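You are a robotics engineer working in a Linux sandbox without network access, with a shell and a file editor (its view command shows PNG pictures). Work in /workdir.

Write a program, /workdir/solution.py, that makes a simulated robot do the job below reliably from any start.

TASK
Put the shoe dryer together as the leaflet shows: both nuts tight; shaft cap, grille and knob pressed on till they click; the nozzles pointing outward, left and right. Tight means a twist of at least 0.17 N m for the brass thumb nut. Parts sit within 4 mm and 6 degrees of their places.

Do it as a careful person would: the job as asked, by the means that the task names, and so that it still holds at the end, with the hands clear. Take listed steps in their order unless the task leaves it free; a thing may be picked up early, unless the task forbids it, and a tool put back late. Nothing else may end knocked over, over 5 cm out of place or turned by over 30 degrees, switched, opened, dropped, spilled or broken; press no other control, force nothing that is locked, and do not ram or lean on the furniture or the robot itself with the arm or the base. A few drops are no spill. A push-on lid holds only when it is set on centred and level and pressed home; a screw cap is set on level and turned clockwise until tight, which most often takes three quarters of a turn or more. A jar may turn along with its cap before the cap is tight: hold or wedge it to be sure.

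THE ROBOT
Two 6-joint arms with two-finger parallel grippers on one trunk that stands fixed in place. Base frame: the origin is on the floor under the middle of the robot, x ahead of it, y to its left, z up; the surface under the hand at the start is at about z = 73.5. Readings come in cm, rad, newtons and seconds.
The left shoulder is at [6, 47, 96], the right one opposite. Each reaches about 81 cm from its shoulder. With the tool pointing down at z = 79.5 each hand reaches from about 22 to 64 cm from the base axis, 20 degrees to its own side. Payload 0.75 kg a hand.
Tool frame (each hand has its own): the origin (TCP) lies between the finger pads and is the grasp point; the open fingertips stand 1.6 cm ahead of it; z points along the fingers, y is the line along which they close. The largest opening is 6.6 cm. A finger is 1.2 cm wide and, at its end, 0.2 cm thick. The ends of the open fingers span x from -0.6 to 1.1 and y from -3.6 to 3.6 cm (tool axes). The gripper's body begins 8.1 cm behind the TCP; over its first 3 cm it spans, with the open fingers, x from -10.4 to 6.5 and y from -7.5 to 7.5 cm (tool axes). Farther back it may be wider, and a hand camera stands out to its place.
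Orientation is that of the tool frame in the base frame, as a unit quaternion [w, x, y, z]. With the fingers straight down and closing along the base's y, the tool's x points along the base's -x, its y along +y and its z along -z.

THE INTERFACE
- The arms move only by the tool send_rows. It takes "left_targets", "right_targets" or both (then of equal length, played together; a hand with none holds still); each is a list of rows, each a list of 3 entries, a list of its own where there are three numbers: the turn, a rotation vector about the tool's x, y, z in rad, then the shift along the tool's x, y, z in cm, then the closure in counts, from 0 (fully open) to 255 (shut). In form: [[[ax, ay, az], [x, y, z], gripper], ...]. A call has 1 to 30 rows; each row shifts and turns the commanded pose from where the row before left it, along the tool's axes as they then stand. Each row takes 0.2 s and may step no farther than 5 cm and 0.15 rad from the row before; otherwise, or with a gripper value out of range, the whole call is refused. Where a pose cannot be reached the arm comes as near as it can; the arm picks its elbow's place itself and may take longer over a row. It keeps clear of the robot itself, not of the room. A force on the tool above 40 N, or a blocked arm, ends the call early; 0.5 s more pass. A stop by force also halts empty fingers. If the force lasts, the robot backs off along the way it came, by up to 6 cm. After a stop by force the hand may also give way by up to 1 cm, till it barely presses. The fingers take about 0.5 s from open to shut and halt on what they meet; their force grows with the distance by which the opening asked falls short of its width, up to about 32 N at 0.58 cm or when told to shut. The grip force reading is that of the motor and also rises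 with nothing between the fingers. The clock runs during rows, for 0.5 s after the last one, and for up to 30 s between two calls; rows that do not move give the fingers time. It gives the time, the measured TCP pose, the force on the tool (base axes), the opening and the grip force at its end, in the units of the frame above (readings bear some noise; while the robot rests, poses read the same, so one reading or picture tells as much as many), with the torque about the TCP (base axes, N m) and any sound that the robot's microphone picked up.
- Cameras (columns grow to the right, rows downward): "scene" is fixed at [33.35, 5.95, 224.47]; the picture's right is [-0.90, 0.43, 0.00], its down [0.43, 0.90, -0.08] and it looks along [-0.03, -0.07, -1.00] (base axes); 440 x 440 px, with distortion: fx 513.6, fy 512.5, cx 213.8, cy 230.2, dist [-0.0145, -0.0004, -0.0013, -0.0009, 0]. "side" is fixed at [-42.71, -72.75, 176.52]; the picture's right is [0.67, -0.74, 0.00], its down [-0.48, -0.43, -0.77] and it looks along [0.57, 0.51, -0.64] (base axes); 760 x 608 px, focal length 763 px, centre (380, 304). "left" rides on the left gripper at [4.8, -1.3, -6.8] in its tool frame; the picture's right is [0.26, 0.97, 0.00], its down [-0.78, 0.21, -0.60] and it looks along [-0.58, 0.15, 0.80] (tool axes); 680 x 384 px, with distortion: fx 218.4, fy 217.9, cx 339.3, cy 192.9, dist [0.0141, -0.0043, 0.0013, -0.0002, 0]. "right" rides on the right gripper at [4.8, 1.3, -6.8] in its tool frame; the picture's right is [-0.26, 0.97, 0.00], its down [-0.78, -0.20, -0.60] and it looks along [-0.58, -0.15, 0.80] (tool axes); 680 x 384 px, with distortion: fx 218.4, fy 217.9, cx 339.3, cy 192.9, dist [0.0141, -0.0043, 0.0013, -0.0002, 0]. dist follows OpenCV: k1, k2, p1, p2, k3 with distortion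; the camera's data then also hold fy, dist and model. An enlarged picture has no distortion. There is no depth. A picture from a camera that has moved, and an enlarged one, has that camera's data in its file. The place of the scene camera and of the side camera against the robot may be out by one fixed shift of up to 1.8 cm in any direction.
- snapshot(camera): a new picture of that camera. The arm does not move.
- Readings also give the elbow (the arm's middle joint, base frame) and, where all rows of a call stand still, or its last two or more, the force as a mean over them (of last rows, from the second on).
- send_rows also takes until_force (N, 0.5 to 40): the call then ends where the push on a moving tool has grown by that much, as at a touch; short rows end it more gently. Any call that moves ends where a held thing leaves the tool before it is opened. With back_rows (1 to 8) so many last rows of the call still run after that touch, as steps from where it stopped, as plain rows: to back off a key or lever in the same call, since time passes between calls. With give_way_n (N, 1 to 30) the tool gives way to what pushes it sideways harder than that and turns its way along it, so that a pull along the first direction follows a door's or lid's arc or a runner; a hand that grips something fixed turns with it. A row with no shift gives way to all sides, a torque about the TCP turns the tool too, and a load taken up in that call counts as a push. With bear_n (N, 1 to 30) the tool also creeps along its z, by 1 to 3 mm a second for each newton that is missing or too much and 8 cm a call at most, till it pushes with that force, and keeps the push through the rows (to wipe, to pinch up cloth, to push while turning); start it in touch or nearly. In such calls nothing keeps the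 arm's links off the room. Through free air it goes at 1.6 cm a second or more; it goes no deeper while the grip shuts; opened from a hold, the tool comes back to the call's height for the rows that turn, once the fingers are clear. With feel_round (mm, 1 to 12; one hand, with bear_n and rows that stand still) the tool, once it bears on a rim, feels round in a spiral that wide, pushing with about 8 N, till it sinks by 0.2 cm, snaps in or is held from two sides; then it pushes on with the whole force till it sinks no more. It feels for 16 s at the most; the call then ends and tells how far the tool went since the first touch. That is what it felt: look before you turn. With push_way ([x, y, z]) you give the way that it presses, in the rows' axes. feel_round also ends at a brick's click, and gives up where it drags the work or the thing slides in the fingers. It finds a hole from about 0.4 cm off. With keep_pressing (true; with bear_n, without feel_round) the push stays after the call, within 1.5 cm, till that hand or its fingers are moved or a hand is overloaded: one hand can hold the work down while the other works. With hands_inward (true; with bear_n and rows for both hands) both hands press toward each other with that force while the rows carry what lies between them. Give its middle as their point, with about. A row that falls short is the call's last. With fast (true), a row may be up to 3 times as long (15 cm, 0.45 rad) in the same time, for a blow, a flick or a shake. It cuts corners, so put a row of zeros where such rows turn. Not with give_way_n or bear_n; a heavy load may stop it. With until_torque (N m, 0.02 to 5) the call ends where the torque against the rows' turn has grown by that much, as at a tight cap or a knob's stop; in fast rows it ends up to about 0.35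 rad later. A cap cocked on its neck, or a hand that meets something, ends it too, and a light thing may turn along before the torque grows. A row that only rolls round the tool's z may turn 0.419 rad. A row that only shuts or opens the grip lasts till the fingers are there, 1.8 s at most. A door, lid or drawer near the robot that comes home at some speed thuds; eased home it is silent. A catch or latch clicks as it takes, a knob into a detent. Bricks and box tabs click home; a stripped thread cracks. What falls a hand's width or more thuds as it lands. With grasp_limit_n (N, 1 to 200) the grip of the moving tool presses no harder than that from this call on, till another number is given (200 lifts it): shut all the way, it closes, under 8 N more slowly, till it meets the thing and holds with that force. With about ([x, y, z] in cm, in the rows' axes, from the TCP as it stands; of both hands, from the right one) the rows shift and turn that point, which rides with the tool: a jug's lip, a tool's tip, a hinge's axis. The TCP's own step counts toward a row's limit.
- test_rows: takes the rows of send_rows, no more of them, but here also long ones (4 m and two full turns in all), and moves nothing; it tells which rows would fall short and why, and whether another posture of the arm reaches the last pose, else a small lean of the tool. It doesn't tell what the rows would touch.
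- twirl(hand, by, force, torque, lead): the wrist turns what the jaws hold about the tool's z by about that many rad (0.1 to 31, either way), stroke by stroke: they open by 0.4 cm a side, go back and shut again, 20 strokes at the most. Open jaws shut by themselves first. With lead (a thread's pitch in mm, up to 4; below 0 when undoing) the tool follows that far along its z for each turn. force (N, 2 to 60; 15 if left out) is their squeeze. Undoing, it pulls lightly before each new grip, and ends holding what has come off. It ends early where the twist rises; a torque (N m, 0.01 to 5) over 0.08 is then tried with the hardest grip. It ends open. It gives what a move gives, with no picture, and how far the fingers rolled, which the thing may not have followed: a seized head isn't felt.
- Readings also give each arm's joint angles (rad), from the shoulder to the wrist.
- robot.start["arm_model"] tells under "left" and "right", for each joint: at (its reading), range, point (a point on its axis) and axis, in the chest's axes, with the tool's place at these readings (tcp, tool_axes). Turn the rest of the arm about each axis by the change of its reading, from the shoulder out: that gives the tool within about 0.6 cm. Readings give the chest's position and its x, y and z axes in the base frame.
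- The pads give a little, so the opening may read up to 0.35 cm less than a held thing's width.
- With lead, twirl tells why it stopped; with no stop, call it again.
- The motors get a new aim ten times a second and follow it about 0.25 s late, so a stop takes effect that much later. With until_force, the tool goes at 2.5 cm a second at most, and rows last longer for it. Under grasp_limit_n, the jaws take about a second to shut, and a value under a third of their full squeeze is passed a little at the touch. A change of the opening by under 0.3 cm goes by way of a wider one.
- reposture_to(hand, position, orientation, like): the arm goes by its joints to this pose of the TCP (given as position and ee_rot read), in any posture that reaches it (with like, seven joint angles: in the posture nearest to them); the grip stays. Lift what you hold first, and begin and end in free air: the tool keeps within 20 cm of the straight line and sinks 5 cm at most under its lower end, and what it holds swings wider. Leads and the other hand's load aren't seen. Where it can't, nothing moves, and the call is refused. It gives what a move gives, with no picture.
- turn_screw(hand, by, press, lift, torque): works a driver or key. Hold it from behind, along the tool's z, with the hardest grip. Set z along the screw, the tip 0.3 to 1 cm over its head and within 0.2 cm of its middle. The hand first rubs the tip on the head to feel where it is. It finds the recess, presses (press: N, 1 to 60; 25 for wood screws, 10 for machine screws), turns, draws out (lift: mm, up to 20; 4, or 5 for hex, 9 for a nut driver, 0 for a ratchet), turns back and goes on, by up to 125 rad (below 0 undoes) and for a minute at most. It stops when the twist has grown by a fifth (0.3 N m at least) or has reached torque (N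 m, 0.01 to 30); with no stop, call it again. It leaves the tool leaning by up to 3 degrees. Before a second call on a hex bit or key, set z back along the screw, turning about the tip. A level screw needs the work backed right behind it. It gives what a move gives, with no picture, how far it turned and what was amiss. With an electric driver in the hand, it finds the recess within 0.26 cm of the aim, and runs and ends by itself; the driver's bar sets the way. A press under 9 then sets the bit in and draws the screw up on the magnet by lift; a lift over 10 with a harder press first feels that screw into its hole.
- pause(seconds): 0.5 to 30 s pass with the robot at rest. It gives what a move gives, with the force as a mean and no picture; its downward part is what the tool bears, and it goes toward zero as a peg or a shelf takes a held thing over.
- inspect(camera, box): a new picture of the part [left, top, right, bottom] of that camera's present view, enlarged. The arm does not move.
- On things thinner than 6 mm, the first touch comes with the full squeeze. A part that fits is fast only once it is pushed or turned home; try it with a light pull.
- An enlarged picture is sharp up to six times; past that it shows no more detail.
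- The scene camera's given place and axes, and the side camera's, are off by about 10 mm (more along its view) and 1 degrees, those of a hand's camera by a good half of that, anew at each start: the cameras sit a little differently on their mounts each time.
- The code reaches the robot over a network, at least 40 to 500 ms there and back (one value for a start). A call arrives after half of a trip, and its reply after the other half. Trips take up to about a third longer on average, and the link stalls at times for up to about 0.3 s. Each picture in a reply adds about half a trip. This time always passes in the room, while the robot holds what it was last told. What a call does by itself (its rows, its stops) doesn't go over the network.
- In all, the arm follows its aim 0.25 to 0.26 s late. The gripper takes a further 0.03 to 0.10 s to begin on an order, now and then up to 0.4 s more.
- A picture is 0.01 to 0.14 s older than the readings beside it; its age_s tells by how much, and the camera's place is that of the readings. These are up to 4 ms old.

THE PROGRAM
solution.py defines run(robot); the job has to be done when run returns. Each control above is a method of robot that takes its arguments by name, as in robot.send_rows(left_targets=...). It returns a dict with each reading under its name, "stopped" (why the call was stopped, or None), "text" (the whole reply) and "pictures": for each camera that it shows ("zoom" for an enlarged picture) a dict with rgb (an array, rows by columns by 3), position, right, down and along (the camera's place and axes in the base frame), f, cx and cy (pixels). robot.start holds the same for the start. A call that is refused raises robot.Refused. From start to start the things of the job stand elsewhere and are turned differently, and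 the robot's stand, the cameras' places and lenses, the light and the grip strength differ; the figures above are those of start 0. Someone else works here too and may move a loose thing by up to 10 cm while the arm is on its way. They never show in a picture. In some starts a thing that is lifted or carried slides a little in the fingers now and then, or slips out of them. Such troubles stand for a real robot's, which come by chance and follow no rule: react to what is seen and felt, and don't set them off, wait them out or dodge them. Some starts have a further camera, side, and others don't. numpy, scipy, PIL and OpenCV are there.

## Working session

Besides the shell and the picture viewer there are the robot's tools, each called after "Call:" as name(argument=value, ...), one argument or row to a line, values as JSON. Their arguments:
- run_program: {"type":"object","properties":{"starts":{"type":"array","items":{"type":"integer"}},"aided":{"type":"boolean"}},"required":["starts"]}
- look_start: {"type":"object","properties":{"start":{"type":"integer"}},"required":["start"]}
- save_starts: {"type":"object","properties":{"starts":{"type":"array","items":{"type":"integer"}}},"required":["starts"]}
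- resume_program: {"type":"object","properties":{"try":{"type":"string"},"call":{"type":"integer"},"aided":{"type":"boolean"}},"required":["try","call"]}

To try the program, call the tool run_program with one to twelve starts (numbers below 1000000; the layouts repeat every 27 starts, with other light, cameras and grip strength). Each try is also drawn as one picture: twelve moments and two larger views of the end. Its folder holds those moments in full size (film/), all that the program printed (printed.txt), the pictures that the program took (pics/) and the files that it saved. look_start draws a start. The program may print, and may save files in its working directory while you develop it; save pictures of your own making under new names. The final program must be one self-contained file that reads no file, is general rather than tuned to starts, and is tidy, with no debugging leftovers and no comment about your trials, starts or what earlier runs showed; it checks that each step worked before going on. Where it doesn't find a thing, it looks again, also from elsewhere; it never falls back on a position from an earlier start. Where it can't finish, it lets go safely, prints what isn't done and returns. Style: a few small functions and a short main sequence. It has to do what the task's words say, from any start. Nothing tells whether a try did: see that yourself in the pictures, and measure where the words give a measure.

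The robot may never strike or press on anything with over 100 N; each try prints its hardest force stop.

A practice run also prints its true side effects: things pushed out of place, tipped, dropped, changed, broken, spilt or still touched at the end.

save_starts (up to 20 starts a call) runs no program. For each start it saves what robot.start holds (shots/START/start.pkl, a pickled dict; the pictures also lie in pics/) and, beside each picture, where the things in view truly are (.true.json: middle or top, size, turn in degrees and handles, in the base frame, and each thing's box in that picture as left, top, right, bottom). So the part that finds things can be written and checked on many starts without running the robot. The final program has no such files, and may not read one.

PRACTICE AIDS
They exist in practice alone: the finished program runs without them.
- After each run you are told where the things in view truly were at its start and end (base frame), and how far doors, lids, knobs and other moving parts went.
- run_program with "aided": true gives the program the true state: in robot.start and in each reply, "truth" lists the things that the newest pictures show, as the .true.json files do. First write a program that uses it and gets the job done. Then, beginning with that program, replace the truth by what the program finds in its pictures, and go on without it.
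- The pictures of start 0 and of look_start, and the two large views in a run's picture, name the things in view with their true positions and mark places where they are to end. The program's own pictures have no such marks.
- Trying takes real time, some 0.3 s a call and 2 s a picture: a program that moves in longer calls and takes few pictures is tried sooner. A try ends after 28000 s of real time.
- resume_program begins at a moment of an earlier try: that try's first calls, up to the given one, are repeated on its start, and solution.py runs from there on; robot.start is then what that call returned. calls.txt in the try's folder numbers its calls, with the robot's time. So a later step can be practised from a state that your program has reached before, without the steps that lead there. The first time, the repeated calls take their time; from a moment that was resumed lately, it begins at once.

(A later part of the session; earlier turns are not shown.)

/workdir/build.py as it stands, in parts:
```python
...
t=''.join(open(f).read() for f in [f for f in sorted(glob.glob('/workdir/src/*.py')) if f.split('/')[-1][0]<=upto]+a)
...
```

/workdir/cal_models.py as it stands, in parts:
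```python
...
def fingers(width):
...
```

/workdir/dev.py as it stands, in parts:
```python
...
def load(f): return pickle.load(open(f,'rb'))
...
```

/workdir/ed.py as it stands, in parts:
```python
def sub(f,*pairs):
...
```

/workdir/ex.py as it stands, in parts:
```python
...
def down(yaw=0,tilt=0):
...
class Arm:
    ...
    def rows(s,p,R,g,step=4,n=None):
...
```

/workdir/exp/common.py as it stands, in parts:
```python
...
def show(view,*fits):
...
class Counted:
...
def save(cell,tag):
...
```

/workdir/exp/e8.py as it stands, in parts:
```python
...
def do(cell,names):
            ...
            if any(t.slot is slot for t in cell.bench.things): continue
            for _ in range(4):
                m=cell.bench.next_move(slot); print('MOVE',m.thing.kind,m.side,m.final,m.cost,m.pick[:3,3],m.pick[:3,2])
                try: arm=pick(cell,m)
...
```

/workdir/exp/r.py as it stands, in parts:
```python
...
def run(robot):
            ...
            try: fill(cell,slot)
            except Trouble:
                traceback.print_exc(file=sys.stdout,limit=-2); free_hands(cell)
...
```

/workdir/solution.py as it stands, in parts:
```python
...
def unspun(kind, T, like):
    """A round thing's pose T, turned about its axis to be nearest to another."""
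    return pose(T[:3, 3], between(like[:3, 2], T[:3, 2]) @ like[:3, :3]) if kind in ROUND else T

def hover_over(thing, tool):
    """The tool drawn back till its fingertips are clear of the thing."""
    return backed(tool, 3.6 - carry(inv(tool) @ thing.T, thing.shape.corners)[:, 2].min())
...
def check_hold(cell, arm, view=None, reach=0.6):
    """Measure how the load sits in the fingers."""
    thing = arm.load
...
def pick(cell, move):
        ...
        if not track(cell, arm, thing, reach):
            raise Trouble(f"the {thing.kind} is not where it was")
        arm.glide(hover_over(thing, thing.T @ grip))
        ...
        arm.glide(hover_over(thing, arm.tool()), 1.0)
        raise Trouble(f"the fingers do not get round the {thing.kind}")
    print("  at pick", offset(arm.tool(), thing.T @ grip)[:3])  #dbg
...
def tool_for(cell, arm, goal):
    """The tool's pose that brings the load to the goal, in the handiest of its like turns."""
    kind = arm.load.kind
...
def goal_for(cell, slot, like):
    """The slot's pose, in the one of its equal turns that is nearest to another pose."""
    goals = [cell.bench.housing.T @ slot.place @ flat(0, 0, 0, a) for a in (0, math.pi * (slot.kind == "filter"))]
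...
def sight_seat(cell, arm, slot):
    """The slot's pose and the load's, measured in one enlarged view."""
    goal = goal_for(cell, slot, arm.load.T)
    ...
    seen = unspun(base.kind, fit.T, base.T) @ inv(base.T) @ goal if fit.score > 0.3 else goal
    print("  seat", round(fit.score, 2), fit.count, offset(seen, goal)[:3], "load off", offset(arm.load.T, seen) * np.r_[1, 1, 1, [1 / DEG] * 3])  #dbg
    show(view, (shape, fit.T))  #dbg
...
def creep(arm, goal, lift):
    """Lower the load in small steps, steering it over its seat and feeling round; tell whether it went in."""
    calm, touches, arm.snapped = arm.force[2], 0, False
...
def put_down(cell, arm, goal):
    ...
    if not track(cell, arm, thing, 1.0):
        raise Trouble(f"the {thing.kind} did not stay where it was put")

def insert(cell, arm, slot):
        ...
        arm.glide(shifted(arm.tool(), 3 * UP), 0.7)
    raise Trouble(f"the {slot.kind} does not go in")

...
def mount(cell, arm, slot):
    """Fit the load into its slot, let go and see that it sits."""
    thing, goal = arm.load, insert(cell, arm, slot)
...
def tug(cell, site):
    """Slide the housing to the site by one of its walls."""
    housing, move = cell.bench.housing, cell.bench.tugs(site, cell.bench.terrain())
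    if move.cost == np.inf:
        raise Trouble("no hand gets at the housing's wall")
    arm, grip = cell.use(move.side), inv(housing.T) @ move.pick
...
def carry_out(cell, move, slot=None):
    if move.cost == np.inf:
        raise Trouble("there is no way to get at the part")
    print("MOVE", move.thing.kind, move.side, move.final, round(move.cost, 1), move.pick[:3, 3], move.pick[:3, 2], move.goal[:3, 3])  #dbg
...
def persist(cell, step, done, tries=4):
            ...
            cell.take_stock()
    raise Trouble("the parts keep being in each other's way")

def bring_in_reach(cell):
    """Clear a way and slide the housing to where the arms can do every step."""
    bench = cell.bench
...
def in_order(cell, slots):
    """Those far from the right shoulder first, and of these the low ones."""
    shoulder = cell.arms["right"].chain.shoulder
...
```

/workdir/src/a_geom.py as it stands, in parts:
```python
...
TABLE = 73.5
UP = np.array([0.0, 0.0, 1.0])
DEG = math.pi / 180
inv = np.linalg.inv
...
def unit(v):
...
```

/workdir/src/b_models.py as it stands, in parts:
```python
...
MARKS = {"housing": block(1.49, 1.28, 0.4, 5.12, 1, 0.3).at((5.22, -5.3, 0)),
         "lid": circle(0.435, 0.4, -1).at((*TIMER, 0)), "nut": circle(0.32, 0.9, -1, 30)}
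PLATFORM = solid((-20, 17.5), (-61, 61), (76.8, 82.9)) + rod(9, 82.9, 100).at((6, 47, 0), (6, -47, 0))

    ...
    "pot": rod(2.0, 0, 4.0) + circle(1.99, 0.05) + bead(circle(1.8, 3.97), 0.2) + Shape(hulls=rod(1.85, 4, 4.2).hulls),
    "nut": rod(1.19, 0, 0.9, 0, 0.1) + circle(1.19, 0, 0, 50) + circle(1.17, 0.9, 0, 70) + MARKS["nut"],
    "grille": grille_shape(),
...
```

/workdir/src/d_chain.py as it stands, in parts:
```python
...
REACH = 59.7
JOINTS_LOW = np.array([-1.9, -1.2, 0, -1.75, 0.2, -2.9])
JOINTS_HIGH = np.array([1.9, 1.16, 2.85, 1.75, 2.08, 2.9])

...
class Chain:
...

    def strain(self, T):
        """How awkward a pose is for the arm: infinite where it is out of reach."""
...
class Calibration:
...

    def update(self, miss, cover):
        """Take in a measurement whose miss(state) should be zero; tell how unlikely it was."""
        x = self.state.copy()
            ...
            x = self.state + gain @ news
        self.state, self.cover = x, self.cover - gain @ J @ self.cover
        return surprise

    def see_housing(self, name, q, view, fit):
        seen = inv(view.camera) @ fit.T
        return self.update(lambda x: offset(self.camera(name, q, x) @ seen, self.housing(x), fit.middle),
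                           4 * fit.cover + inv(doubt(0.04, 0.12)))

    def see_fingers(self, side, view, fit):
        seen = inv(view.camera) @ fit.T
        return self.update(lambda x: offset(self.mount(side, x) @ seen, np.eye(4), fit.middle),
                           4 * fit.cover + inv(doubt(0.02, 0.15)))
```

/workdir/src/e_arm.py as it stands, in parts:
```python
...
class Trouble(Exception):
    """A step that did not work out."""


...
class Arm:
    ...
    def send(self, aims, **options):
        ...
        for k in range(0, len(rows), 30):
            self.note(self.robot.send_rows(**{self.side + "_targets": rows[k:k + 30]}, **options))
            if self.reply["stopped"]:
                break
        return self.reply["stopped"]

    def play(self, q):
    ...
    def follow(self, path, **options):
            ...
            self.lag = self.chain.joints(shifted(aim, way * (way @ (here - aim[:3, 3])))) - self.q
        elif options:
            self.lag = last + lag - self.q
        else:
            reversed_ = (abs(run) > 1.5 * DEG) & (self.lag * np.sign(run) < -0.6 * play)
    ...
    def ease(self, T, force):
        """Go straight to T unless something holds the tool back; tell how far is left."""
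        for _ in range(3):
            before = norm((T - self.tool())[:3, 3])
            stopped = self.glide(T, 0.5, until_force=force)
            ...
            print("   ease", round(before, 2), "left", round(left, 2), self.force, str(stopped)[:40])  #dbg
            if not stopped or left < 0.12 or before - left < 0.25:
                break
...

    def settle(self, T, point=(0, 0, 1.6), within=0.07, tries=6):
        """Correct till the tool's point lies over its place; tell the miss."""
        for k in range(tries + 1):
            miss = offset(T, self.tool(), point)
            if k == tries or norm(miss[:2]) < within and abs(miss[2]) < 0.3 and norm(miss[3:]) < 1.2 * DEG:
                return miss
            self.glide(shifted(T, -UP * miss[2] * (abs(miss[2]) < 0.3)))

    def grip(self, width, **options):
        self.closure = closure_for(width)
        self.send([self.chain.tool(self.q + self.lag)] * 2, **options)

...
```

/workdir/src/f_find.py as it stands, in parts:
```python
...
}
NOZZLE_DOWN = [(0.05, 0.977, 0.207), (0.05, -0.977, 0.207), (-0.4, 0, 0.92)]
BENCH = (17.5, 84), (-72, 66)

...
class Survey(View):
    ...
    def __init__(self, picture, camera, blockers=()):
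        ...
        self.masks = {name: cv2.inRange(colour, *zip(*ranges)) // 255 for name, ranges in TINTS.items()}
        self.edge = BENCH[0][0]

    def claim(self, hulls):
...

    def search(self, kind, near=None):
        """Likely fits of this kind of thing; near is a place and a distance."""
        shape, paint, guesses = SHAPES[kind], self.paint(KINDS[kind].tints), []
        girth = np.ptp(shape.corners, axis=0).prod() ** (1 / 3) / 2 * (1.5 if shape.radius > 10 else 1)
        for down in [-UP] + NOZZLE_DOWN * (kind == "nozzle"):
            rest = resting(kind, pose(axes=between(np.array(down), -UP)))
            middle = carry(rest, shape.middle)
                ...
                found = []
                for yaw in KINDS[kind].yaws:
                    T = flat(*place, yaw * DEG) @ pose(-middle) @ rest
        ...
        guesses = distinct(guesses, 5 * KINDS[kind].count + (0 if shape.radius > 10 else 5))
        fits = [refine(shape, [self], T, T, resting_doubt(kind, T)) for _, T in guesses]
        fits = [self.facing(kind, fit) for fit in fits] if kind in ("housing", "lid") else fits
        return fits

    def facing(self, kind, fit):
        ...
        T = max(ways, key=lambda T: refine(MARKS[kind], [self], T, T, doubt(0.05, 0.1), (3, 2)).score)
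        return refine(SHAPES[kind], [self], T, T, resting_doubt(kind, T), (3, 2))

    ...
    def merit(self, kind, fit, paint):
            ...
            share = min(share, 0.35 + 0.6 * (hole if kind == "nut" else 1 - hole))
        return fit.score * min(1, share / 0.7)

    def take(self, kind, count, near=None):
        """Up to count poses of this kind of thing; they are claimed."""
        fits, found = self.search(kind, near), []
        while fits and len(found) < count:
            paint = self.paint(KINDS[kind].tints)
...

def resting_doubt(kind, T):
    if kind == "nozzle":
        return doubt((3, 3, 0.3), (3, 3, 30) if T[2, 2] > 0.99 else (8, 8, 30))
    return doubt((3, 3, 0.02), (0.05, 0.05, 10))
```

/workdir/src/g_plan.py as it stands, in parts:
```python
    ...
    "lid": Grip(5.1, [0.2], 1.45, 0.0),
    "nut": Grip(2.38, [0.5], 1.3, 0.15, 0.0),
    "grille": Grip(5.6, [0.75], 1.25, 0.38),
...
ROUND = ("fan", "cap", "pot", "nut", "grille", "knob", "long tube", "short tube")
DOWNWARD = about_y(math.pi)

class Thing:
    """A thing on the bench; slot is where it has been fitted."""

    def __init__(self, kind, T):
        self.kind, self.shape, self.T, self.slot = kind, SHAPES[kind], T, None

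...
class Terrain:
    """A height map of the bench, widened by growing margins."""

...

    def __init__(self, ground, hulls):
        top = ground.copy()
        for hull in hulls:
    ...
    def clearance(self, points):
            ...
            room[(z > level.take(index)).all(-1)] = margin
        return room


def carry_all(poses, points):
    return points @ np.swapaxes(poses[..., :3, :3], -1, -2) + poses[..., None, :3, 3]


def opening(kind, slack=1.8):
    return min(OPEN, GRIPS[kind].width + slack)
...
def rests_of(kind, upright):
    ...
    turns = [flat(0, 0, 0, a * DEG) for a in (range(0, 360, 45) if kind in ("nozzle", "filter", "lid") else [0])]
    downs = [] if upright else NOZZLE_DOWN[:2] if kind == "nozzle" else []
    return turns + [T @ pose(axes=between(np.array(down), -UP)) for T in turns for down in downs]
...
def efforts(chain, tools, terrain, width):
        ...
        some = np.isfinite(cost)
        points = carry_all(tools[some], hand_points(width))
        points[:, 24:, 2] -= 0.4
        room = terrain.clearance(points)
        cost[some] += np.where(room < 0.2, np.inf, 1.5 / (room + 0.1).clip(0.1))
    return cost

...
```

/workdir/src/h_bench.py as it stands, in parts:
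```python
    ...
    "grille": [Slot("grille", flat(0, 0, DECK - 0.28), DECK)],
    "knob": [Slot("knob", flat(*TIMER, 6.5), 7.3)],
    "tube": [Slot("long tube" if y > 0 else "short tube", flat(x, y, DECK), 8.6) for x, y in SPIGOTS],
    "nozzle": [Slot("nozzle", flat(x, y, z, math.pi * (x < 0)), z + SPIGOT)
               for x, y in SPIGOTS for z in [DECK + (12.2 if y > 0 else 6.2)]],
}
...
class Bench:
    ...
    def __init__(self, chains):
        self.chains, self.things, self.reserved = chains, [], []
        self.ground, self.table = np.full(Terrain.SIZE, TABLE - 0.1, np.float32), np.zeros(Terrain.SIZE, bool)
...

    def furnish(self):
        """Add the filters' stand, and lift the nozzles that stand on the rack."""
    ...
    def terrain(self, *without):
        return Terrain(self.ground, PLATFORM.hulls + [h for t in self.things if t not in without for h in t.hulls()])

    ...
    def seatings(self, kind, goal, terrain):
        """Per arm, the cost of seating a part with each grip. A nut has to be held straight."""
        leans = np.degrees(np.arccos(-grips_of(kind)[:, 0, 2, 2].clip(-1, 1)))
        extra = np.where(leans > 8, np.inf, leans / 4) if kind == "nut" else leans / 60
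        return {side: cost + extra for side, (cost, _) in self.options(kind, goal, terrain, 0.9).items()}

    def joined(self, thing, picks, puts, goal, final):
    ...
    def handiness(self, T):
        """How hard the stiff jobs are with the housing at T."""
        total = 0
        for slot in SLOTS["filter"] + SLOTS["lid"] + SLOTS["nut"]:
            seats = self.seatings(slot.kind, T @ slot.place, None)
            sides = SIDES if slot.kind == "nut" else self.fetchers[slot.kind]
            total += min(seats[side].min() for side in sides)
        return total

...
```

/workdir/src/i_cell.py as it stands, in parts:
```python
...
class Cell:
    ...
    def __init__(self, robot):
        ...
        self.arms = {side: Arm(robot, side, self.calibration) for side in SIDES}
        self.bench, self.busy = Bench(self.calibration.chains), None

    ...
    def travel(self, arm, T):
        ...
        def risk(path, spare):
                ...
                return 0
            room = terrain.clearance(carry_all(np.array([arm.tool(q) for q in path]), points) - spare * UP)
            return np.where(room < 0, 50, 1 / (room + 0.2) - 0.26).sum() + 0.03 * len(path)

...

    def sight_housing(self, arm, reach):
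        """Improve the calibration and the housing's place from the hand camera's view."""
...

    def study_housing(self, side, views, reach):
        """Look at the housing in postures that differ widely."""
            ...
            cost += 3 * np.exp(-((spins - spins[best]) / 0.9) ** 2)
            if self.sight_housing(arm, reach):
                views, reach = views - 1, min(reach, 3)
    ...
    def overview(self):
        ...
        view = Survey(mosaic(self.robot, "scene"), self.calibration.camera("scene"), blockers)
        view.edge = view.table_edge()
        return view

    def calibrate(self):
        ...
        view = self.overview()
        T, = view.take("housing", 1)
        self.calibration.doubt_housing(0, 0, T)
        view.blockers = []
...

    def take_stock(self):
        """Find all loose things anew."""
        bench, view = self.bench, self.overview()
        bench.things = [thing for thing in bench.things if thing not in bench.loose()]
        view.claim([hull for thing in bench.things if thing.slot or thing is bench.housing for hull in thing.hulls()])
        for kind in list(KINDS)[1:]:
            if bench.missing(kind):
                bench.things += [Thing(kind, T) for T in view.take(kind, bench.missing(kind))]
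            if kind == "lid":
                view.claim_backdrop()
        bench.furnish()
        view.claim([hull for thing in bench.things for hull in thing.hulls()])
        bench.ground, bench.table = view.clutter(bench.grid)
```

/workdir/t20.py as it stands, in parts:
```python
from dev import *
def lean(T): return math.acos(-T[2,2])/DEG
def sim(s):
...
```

View /workdir/v/a.png

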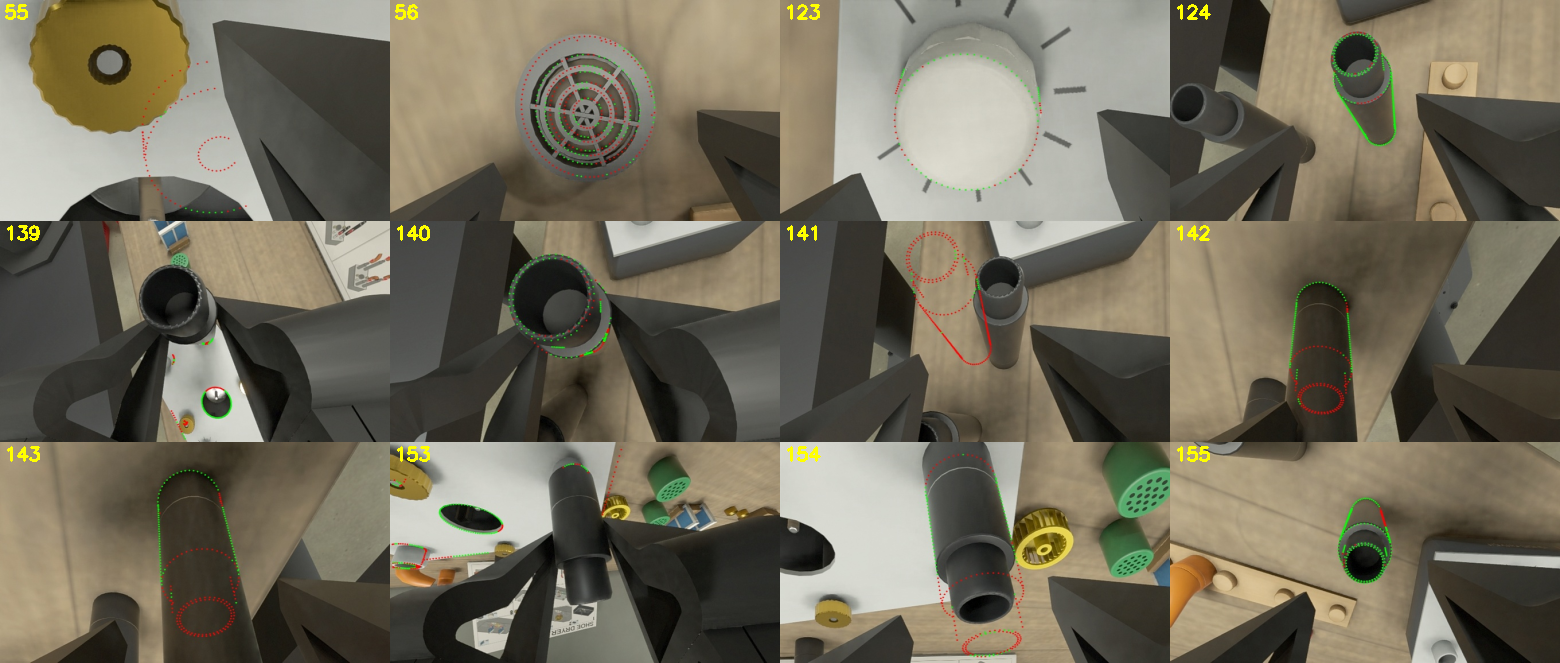

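```bash
cd /workdir; cp -r src src_020; python - <<'E'
from ed import sub
sub('src/b_models.py',
'''"lid": circle(0.435, 0.4, -1).at((*TIMER, 0)), "nut": circle(0.32, 0.9, -1, 30)}''',
'''"lid": circle(0.435, 0.4, -1).at((*TIMER, 0)), "nut": circle(0.32, 1.56, -1, 30)}''',
'(-20, 17.5), (-61, 61), (76.8, 82.9)) + rod(9, 82.9, 100)','(-20, 17.5), (-61, 61), (76.8, 84.2)) + rod(9, 84.2, 100)',
'''    "nut": rod(1.19, 0, 0.9, 0, 0.1) + circle(1.19, 0, 0, 50) + circle(1.17, 0.9, 0, 70) + MARKS["nut"],''',
'''    "nut": (rod(1.19, 0.66, 1.56, 0, 0.1) + circle(1.19, 0.66, 0, 50) + circle(1.17, 1.56, 0, 70) + MARKS["nut"]
            + Shape(hulls=rod(0.55, 0, 0.66).hulls)),''')
sub('src/d_chain.py',
'-1.75, 0.2, -2.9])','-1.75, 0.2, -2.8])','1.75, 2.08, 2.9])','1.75, 2.08, 2.8])',
'''    def strain(self, T):''','''    def forearm(self, T):
        """Points along the underside of the forearm."""
        q = self.joints(T)
        swing, drop = q[..., None, 0], q[..., None, 1] + self.bend
        elbow = self.upper * np.stack([np.cos(swing) * np.sin(drop), np.sin(swing) * np.sin(drop), np.cos(drop)], -1)
        return self.shoulder - 4 * UP + elbow + np.linspace(0, 1, 7)[:, None] * (self.wrist(T)[..., None, :] - elbow)

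    def strain(self, T):''',
'''    def update(self, miss, cover):
        """Take in a measurement whose miss(state) should be zero; tell how unlikely it was."""''',
'''    def update(self, miss, cover, most=np.inf):
        """Take in a measurement whose miss(state) should be zero, unless it is too unlikely."""''',
'''        self.state, self.cover = x, self.cover - gain @ J @ self.cover
        return surprise
''','''        if surprise < most:
            self.state, self.cover = x, self.cover - gain @ J @ self.cover
        return surprise < most
''',
'''        seen = inv(view.camera) @ fit.T
        return self.update(lambda x: offset(self.camera(name, q, x) @ seen, self.housing(x), fit.middle),
                           4 * fit.cover + inv(doubt(0.04, 0.12)))
''','''        """Take in a sighting of the housing; one that does not fit means that it has slid."""
        def miss(x):
            return offset(self.camera(name, q, x) @ inv(view.camera) @ fit.T, self.housing(x), fit.middle)

        cover = 4 * fit.cover + inv(doubt(0.04, 0.12))
        if not self.update(miss, cover, 4):
            self.doubt_housing(1.0, 3 * DEG)
            self.update(miss, cover)
''',
'''        return self.update(lambda x: offset(self.mount(side, x) @ seen, np.eye(4), fit.middle),
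                           4 * fit.cover + inv(doubt(0.02, 0.15)))''',
'''        self.update(lambda x: offset(self.mount(side, x) @ seen, np.eye(4), fit.middle),
                    4 * fit.cover + inv(doubt(0.02, 0.15)))''')
sub('src/e_arm.py',
'''    """A step that did not work out."""
''','''    """A step that did not work out; lost is a thing whose place is no longer known."""

    def __init__(self, text, lost=None):
        super().__init__(text)
        self.lost = lost
''',
'''            self.note(self.robot.send_rows(**{self.side + "_targets": rows[k:k + 30]}, **options))
            if self.reply["stopped"]:
                break
        return self.reply["stopped"]
''','''            if self.play_rows(rows[k:k + 30], **options):
                break
        return self.reply["stopped"]

    def play_rows(self, rows, **options):
        self.note(self.robot.send_rows(**{self.side + "_targets": rows}, **options))
        if self.load and self.width < GRIPS[self.load.kind].width - 0.7:
            thing, self.load, self.lag = self.load, None, np.zeros(6)
            raise Trouble(f"the {thing.kind} is not in the fingers", thing)
        return self.reply["stopped"]

    def spin(self, angle, **options):
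        """Turn the last joint alone."""
        count = math.ceil(abs(angle) / 0.4) or 1
        return self.play_rows([[[0, 0, angle / count], [0, 0, 0], self.closure]] * count, **options)
''',
'''        elif options:
            self.lag = last + lag - self.q
''','',
'''        for _ in range(3):
            before = norm((T - self.tool())[:3, 3])''','''        for _ in range(4):
            before = norm((T - self.tool())[:3, 3])''',
'''            if not stopped or left < 0.12 or before - left < 0.25:''','''            if left < 0.2 or stopped and before - left < 0.25:''',
'''    def settle(self, T, point=(0, 0, 1.6), within=0.07, tries=6):
        """Correct till the tool's point lies over its place; tell the miss."""
        for k in range(tries + 1):
            miss = offset(T, self.tool(), point)
            if k == tries or norm(miss[:2]) < within and abs(miss[2]) < 0.3 and norm(miss[3:]) < 1.2 * DEG:
                return miss
            self.glide(shifted(T, -UP * miss[2] * (abs(miss[2]) < 0.3)))

''','',
'''    def grip(self, width, **options):
        self.closure = closure_for(width)
        self.send([self.chain.tool(self.q + self.lag)] * 2, **options)''','''    def grip(self, width):
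        self.closure = closure_for(width)
        self.play_rows([[[0, 0, 0], [0, 0, 0], self.closure]] * 2)''')
sub('src/f_find.py',
'''NOZZLE_DOWN = [(0.05, 0.977, 0.207), (0.05, -0.977, 0.207), (-0.4, 0, 0.92)]
''','''FALLEN = {  # which of its own directions points down when a thing does not stand
    "nozzle": [(0.05, 0.977, 0.207), (0.05, -0.977, 0.207), (-0.4, 0, 0.92)],
    "long tube": [(1, 0, 0)], "short tube": [(1, 0, 0)], "pot": [(1, 0, 0)],
}
''',
'''        self.edge = BENCH[0][0]
''','''        self.edge, self.level, self.ghosts = BENCH[0][0], 0.0, []
''',
'''    def search(self, kind, near=None):
        """Likely fits of this kind of thing; near is a place and a distance."""''',
'''    def search(self, kind, downs, near):
        """Likely fits of this kind of thing, resting in these ways; near is a place and a distance."""''',
'''        for down in [-UP] + NOZZLE_DOWN * (kind == "nozzle"):
            rest = resting(kind, pose(axes=between(np.array(down), -UP)))''',
'''        for down in downs:
            rest = resting(kind, pose(axes=between(np.array(down), -UP)), self.level or None)''',
'for yaw in KINDS[kind].yaws:','for yaw in KINDS[kind].yaws if down[2] == -1 else range(0, 360, 24):',
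'''fits = [refine(shape, [self], T, T, resting_doubt(kind, T)) for _, T in guesses]
        fits = [self.facing(kind, fit) for fit in fits] if kind in ("housing", "lid") else fits
        return fits
''','''fits = [refine(shape, [self], T, T, self.unsure(kind, T)) for _, T in guesses]
        return [self.facing(kind, fit) for fit in fits] if kind in ("housing", "lid") else fits

    def unsure(self, kind, T):
        if self.level:
            return doubt((3, 3, 1), (10, 10, 30))
        if kind == "nozzle":
            return doubt((3, 3, 0.3), (3, 3, 30) if T[2, 2] > 0.99 else (8, 8, 30))
        return doubt((3, 3, 0.02), (0.05, 0.05, 10))
''',
'T, T, resting_doubt(kind, T), (3, 2))','T, T, self.unsure(kind, T), (3, 2))',
'''        return fit.score * min(1, share / 0.7)

    def take(self, kind, count, near=None):
        """Up to count poses of this kind of thing; they are claimed."""
        fits, found = self.search(kind, near), []
''','''        belied = sum(ghost.kind == kind and norm(ghost.T[:3, 3] - fit.T[:3, 3]) < 1.5 for ghost in self.ghosts)
        return fit.score * min(1, share / 0.7) * 0.75 ** belied

    def take(self, kind, count, near=None):
        """Up to count poses of this kind of thing, standing or else fallen; they are claimed."""
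        if kind == "nozzle":
            return self.choose(kind, count, self.search(kind, [-UP] + FALLEN[kind], near))
        found = self.choose(kind, count, self.search(kind, [-UP], near))
        if len(found) < count and kind in FALLEN:
            found += self.choose(kind, count - len(found), self.search(kind, FALLEN[kind], near))
        return found

    def choose(self, kind, count, fits):
        found = []
''',
'''

def resting_doubt(kind, T):
    if kind == "nozzle":
        return doubt((3, 3, 0.3), (3, 3, 30) if T[2, 2] > 0.99 else (8, 8, 30))
    return doubt((3, 3, 0.02), (0.05, 0.05, 10))
''','')
sub('src/g_plan.py',
'"nut": Grip(2.38, [0.5], 1.3, 0.15, 0.0),','"nut": Grip(2.38, [1.1], 0.85, 0.25, 0.3),',
'''DOWNWARD =''','''SNAPPING = ("cap", "grille", "knob")
DOWNWARD =''',
'''    """A thing on the bench; slot is where it has been fitted."""''','''    """A thing on the bench; slot is where it has been fitted, fast whether it clicked or is tight."""''',
'''self.T, self.slot = kind, SHAPES[kind], T, None''','''self.T, self.slot, self.fast = kind, SHAPES[kind], T, None, False''',
'''    """A height map of the bench, widened by growing margins."""''','''    """A height map of the bench, widened by growing margins, and tool poses that led to trouble."""''',
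'''    def __init__(self, ground, hulls):
        top = ground.copy()''','''    def __init__(self, ground, hulls, failed=()):
        top, self.failed = ground.copy(), failed''',
'''        return room


def carry_all''','''        return room

    def room(self, chain, tools, points):
        """The room round the hand's points, or none where the forearm has too little."""
        return np.where(self.clearance(chain.forearm(tools)) < 2.6, -1, self.clearance(points))


def carry_all''',
'''downs = [] if upright else NOZZLE_DOWN[:2] if kind == "nozzle" else []''','''downs = FALLEN[kind][:2] if kind == "nozzle" and not upright else []''',
'''        points = carry_all(tools[some], hand_points(width))
        points[:, 24:, 2] -= 0.4
        room = terrain.clearance(points)
        cost[some] += np.where(room < 0.2, np.inf, 1.5 / (room + 0.1).clip(0.1))
''','''        skin = hand_points(width)
        points = carry_all(tools[some], np.r_[skin, skin[skin[:, 2] < -14][::2] - (0, 0, 6)])
        points[:, 24:, 2] -= 0.4
        room = terrain.room(chain, tools[some], points)
        cost[some] += np.where(room < 0.2, np.inf, 1.5 / (room + 0.1).clip(0.1))
        for T in terrain.failed:
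            unlike = ((tools - T) ** 2)[..., :3, :3].sum((-1, -2))
            cost += 3 * np.exp(-unlike / 0.3) * (norm((tools - T)[..., :3, 3], axis=-1) < 7)
''')
sub('src/h_bench.py',
'''[Slot("knob", flat(*TIMER, 6.5), 7.3)]''','''[Slot("knob", flat(*TIMER, DECK), 7.3)]''',
'''[Slot("nozzle", flat(x, y, z, math.pi * (x < 0)), z + SPIGOT)
               for x, y in SPIGOTS for z in [DECK + (12.2 if y > 0 else 6.2)]],''','''[Slot("nozzle", flat(x, y, z - 2.3, math.pi * (x < 0)), z)
               for x, y in SPIGOTS for z in [DECK + (14.2 if y > 0 else 8.2)]],''',
'''self.chains, self.things, self.reserved = chains, [], []''','''self.chains, self.things, self.reserved, self.failed, self.ghosts = chains, [], [], [], []''',
'''    def furnish(self):''','''    def fitted(self, slot):
        return next((thing for thing in self.things if thing.slot is slot), None)

    def on_housing(self, thing):
        return box_gaps(self.housing.T, thing.middle()[None, :2])[0] < 0.5

    def furnish(self):''',
'''        return Terrain(self.ground, PLATFORM.hulls + [h for t in self.things if t not in without for h in t.hulls()])''',
'''        hulls = [hull for thing in self.things if thing not in without for hull in thing.hulls()]
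        return Terrain(self.ground, PLATFORM.hulls + hulls, self.failed)''',
'''        """Per arm, the cost of seating a part with each grip. A nut has to be held straight."""
        leans = np.degrees(np.arccos(-grips_of(kind)[:, 0, 2, 2].clip(-1, 1)))
        extra = np.where(leans > 8, np.inf, leans / 4) if kind == "nut" else leans / 60
        return {side: cost + extra for side, (cost, _) in self.options(kind, goal, terrain, 0.9).items()}
''','''        """Per arm, the cost of seating a part with each grip."""
        leans = np.arccos(-grips_of(kind)[:, 0, 2, 2].clip(-1, 1))
        return {side: cost + leans for side, (cost, _) in self.options(kind, goal, terrain, 0.9).items()}

    def strokes(self, T, terrain):
        """The best way to spin a nut at T: its cost, the arm, the tool's first pose and the free angle."""
        spins, ways = np.linspace(-2.7, 2.7, 19), [(np.inf, None, None, 0)]
        for (side, chain), lean in itertools.product(self.chains.items(), (0, 3, 6)):
            x, y, _ = T[:3, 3] - chain.shoulder
            axis = pose(T[:3, 3] + 1.1 * UP, about_z(math.atan2(y, x)) @ about_y(-lean * DEG) @ DOWNWARD)
            tools = np.array([axis @ flat(0, 0, -0.95, spin) for spin in spins])
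            cost = efforts(chain, tools, terrain, 3.8)
            for free, run in itertools.groupby(range(len(spins)), lambda k: cost[k] < np.inf):
                run = list(run)
                if free and len(run) > 4:
                    ways.append((cost[run].mean() + lean / 2 + 20 / len(run), side, tools[run[0]], np.ptp(spins[run])))
        return min(ways, key=lambda way: way[0])
''',
'''        total = 0
        for slot in SLOTS["filter"] + SLOTS["lid"] + SLOTS["nut"]:
            seats = self.seatings(slot.kind, T @ slot.place, None)
            sides = SIDES if slot.kind == "nut" else self.fetchers[slot.kind]
            total += min(seats[side].min() for side in sides)
        return total''','''        total = sum(self.strokes(T @ slot.place, None)[0] for slot in SLOTS["nut"])
        for slot in SLOTS["filter"] + SLOTS["lid"]:
            seats = self.seatings(slot.kind, T @ slot.place, None)
            total += min(seats[side].min() for side in self.fetchers[slot.kind])
        return total''')
s=open('src/i_cell.py').read()
a=s.index('    def sight_housing'); b=s.index('    def study_housing')
s=s[:a]+'''    def fit_housing(self, view, reaches):
        """The housing's pose in a view, looked for ever farther from where it was."""
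        (shape, view), T, fits = self.landmark(view), self.bench.housing.T, []
        for reach in reaches:
            unsure = doubt(0.3 + reach / 3, 0.5 + reach / 2) if view.eye[2] < 150 else doubt((3, 3, 0.05), (0.1, 0.1, 6))
            fits += [locate(shape, [view], T @ flat(0, 0, 0, yaw * DEG), unsure, reach)
                     for yaw in ([0, -6, 6] if reach > 3 else [0])]
            most = max(fit.count for fit in fits)
            fit = max(fits, key=lambda fit: fit.score * (fit.count > 0.6 * most))
            if fit.score > 0.45:
                break
        print("  housing", round(fit.score, 2), fit.count, offset(fit.T, T)[:3], offset(fit.T, T)[3:] / DEG)  #dbg
        show(view, (shape, fit.T))  #dbg
        return fit

    def sight_housing(self, arm, reaches=(1, 4)):
        """Improve the calibration and the housing's place from the hand camera's view."""
        view = arm.look()
        fit = self.fit_housing(view, reaches)
        if fit.count < 100 or fit.score < 0.2:
            if fit.count > 200 and reaches[0] < 3:
                raise Trouble("the housing is not where it was")
        elif fit.score > 0.32:
            self.calibration.see_housing(arm.side, arm.q, view, fit)
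            self.shift_housing(self.calibration.housing())
            arm.note(arm.reply)
            return True
        return False

'''+s[b:]
a=s.index('    def take_stock')
s=s[:a]+'''    def take_stock(self):
        """See whether the housing has moved, and find all loose things on the table anew."""
        bench, view = self.bench, self.overview()
        bench.things = [thing for thing in bench.things if thing not in bench.loose() or bench.on_housing(thing)]
        fit = self.fit_housing(view, (2, 12))
        change = offset(fit.T, bench.housing.T)
        if fit.score > 0.2 and (norm(change[:2]) > 0.8 or abs(change[5]) > 2 * DEG):
            self.calibration.doubt_housing(1.0, 2 * DEG, fit.T)
            self.shift_housing(self.calibration.housing())
        view.claim([hull for thing in bench.things if thing.kind not in ("rack", "stand") for hull in thing.hulls()])
        for kind in list(KINDS)[1:]:
            if bench.missing(kind):
                bench.things += [Thing(kind, T) for T in view.take(kind, bench.missing(kind))]
            if kind == "lid":
                view.claim_backdrop()
        bench.furnish()
        view.claim([hull for thing in bench.things for hull in thing.hulls()])
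        bench.ground, bench.table = view.clutter(bench.grid)

    def peer(self, place, distances):
        """Bring a hand's camera over a place; tell the arm."""
        tools, terrain = gazes(place, distances) @ pose((distances[0] / 5, 0, 0)), self.bench.terrain()
        costs = {side: efforts(arm.chain, tools + pose(-3 * UP) - np.eye(4), terrain, OPEN) + arm.chain.strain(tools)
                 + 0.5 * (side != self.busy) for side, arm in self.arms.items()}
        side = min(costs, key=lambda side: costs[side].min())
        if costs[side].min() == np.inf:
            raise Trouble("no hand can get a view of the place")
        arm = self.use(side)
        arm.closure = 0
        self.travel(arm, tools[costs[side].argmin()])
        return arm

    def scan(self, arm, kind, near, level=0.0):
        """Look for one more thing of this kind in the hand camera's view, at a level over the table."""
        view = self.screened(arm.look(kind=Survey), *[t for t in self.bench.things if level and t.kind in ("housing", "lid")])
        view.claim(view.blockers)
        view.edge, view.level, view.ghosts = self.edge, level, self.bench.ghosts
        found = [Thing(kind, T) for T in view.take(kind, 1, near)]
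        show(view, *[(t.shape, t.T) for t in found])  #dbg
        self.bench.things += found
        return found

    def search(self, kind):
        """Go over the whole table with the hands' cameras for a thing that the fixed one does not show."""
        for x, y in [(32, 0), (34, 24), (34, 46), (56, 36), (56, 10), (56, -16), (56, -42), (34, -50), (34, -26)]:
            place = np.array([x, y, TABLE])
            if self.scan(self.peer(place, (18, 24, 30)), kind, (place, 24)):
                return
        raise Trouble(f"no {kind} is to be seen")
'''
open('src/i_cell.py','w').write(s)
sub('src/i_cell.py',
'self.bench, self.busy = Bench(self.calibration.chains), None','self.bench, self.busy, self.edge = Bench(self.calibration.chains), None, None',
'''            room = terrain.clearance(carry_all(np.array([arm.tool(q) for q in path]), points) - spare * UP)
''','''            tools = np.array([arm.tool(q) for q in path])
            room = terrain.room(arm.chain, tools, carry_all(tools, points) - spare * UP)
''',
'if self.sight_housing(arm, reach):','if self.sight_housing(arm, [reach]):',
'''        view.edge = view.table_edge()
''','''        view.edge = self.edge = self.edge or view.table_edge()
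        view.ghosts = self.bench.ghosts
''',
'''        T, = view.take("housing", 1)
''','''        T = next(iter(view.take("housing", 1)), None)
        if T is None:
            T = self.search("housing").T
''',
'''            if self.scan(self.peer(place, (18, 24, 30)), kind, (place, 24)):
                return
''','''            for thing in self.scan(self.peer(place, (18, 24, 30)), kind, (place, 24)):
                return thing
''')
E
cat > src/j_hands.py <<'E'


# ---------------------------------------------------------------- picking up and putting on

def unspun(kind, T, like):
    """A round thing's pose T, turned about its axis to be nearest to another."""
    return pose(T[:3, 3], between(like[:3, 2], T[:3, 2]) @ like[:3, :3]) if kind in ROUND else T


def hover_over(thing, tool):
    """The tool drawn back till its fingertips are clear of the thing."""
    return backed(tool, 3.6 - carry(inv(tool) @ thing.T, thing.shape.corners)[:, 2].min())


def track(cell, arm, thing, reach, tilt=0.7, guesses=()):
    """Measure a resting thing's pose from close by; tell whether it was seen."""
    view = cell.screened(arm.look(thing.middle(), thing.shape.radius + reach), thing)
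    tilt, fits = 8 if thing.kind == "nozzle" else tilt, []
    nearer = unit(view.eye - thing.middle())
    for T in [*guesses, thing.T, shifted(thing.T, 0.7 * nearer), shifted(thing.T, -0.7 * nearer)]:
        fits.append(locate(thing.shape, [view], T, doubt((2, 2, 0.3), (tilt, tilt, 15)), reach))
        if fits[-1].score > 0.55 and len(fits) > len(guesses):
            break
    fit = max(fits, key=lambda fit: fit.score * (fit.count >= 40))
    print("  track", thing.kind, round(fit.score, 2), fit.count, offset(fit.T, thing.T)[:3], offset(fit.T, thing.T)[3:] / DEG)  #dbg
    show(view, (thing.shape, fit.T))  #dbg
    if fit.score < 0.37 or fit.count < 40:
        return False
    thing.T = unspun(thing.kind, fit.T, thing.T)
    return True


def check_hold(arm, view=None, reach=0.6):
    """Measure how the load sits in the fingers."""
    thing, axes = arm.load, arm.tool()[:3, :3]
    view = view or arm.look(thing.middle(), thing.shape.radius + 0.6)
    fit = locate(thing.shape, [view], thing.T, doubt((0.4, 0.15, 0.3), (2, 5, 3), axes), reach)
    if fit.score < 0.45:
        slid = [locate(thing.shape, [view], T, doubt((1, 0.15, 1), (2, 15, 5), axes), 1.5)
                for a in (0, -15, 15) for T in [nudged(thing.T, np.r_[0, 0, 0, a * DEG * axes[:, 1]], carry(arm.tool(), UP))]]
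        fit = max([fit] + slid, key=lambda f: f.score * min(1, f.count / (fit.count + 1)) + 0.08 * (f is fit))
    print("  hold", round(fit.score, 2), fit.count, arm.width, offset(inv(arm.tool()) @ fit.T, arm.held) * np.r_[1, 1, 1, [1 / DEG] * 3])  #dbg
    show(view, (thing.shape, fit.T))  #dbg
    if fit.score > 0.3:
        thing.T = unspun(thing.kind, fit.T, thing.T)
        arm.held = inv(arm.tool()) @ thing.T


def reach_for(cell, arm, thing, tool):
    """Bring the open fingers round a thing, watching it on the way."""
    grip, tilt = inv(thing.T) @ tool, 5 if cell.bench.on_housing(thing) else 0.7
    arm.closure = closure_for(opening(thing.kind))
    cell.travel(arm, shifted(hover_over(thing, tool), UP))
    for look, reach in enumerate((2.0, 1.0, 0.6, 0.6)):
        before = thing.middle()
        if not track(cell, arm, thing, reach, tilt):
            cell.bench.ghosts.append(thing)
            raise Trouble(f"the {thing.kind} is not where it was", thing)
        arm.glide(hover_over(thing, thing.T @ grip))
        if look and norm(thing.middle() - before) < 0.3:
            break
    arm.glide(backed(thing.T @ grip, 1.4), 1.0, until_force=12)
    if arm.ease(thing.T @ grip, 8) > 0.6:
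        arm.glide(hover_over(thing, arm.tool()), 1.0)
        raise Trouble(f"the fingers do not get round the {thing.kind}")
    print("  at pick", offset(arm.tool(), thing.T @ grip)[:3])  #dbg


def pick(cell, move):
    arm, thing = cell.use(move.side), move.thing
    reach_for(cell, arm, thing, move.pick)
    arm.load, arm.held = thing, inv(arm.tool()) @ thing.T
    arm.grip(0)
    arm.follow(cell.rising(arm, arm.tool(), 4))
    check_hold(arm)
    return arm


def tool_for(cell, arm, goal):
    """The tool's pose that brings the load to the goal, in the handiest of its like turns."""
    kind = arm.load.kind
    turns = range(0, 360, 6) if kind in ROUND else [0, 180] if kind == "filter" else [0]
    tools = np.array([goal @ flat(0, 0, 0, a * DEG) @ inv(arm.held) for a in turns])
    for terrain, lift in ((cell.bench.terrain(arm.load), 0), (cell.bench.terrain(arm.load), 0.8), (None, 0.8)):
        cost = efforts(arm.chain, tools + pose(lift * UP) - np.eye(4), terrain, opening(kind, 0.9))
        if cost.min() < np.inf:
            return tools[cost.argmin()]
    return tools[norm(arm.chain.wrist(tools), axis=1).argmin()]


def goal_for(cell, slot, like):
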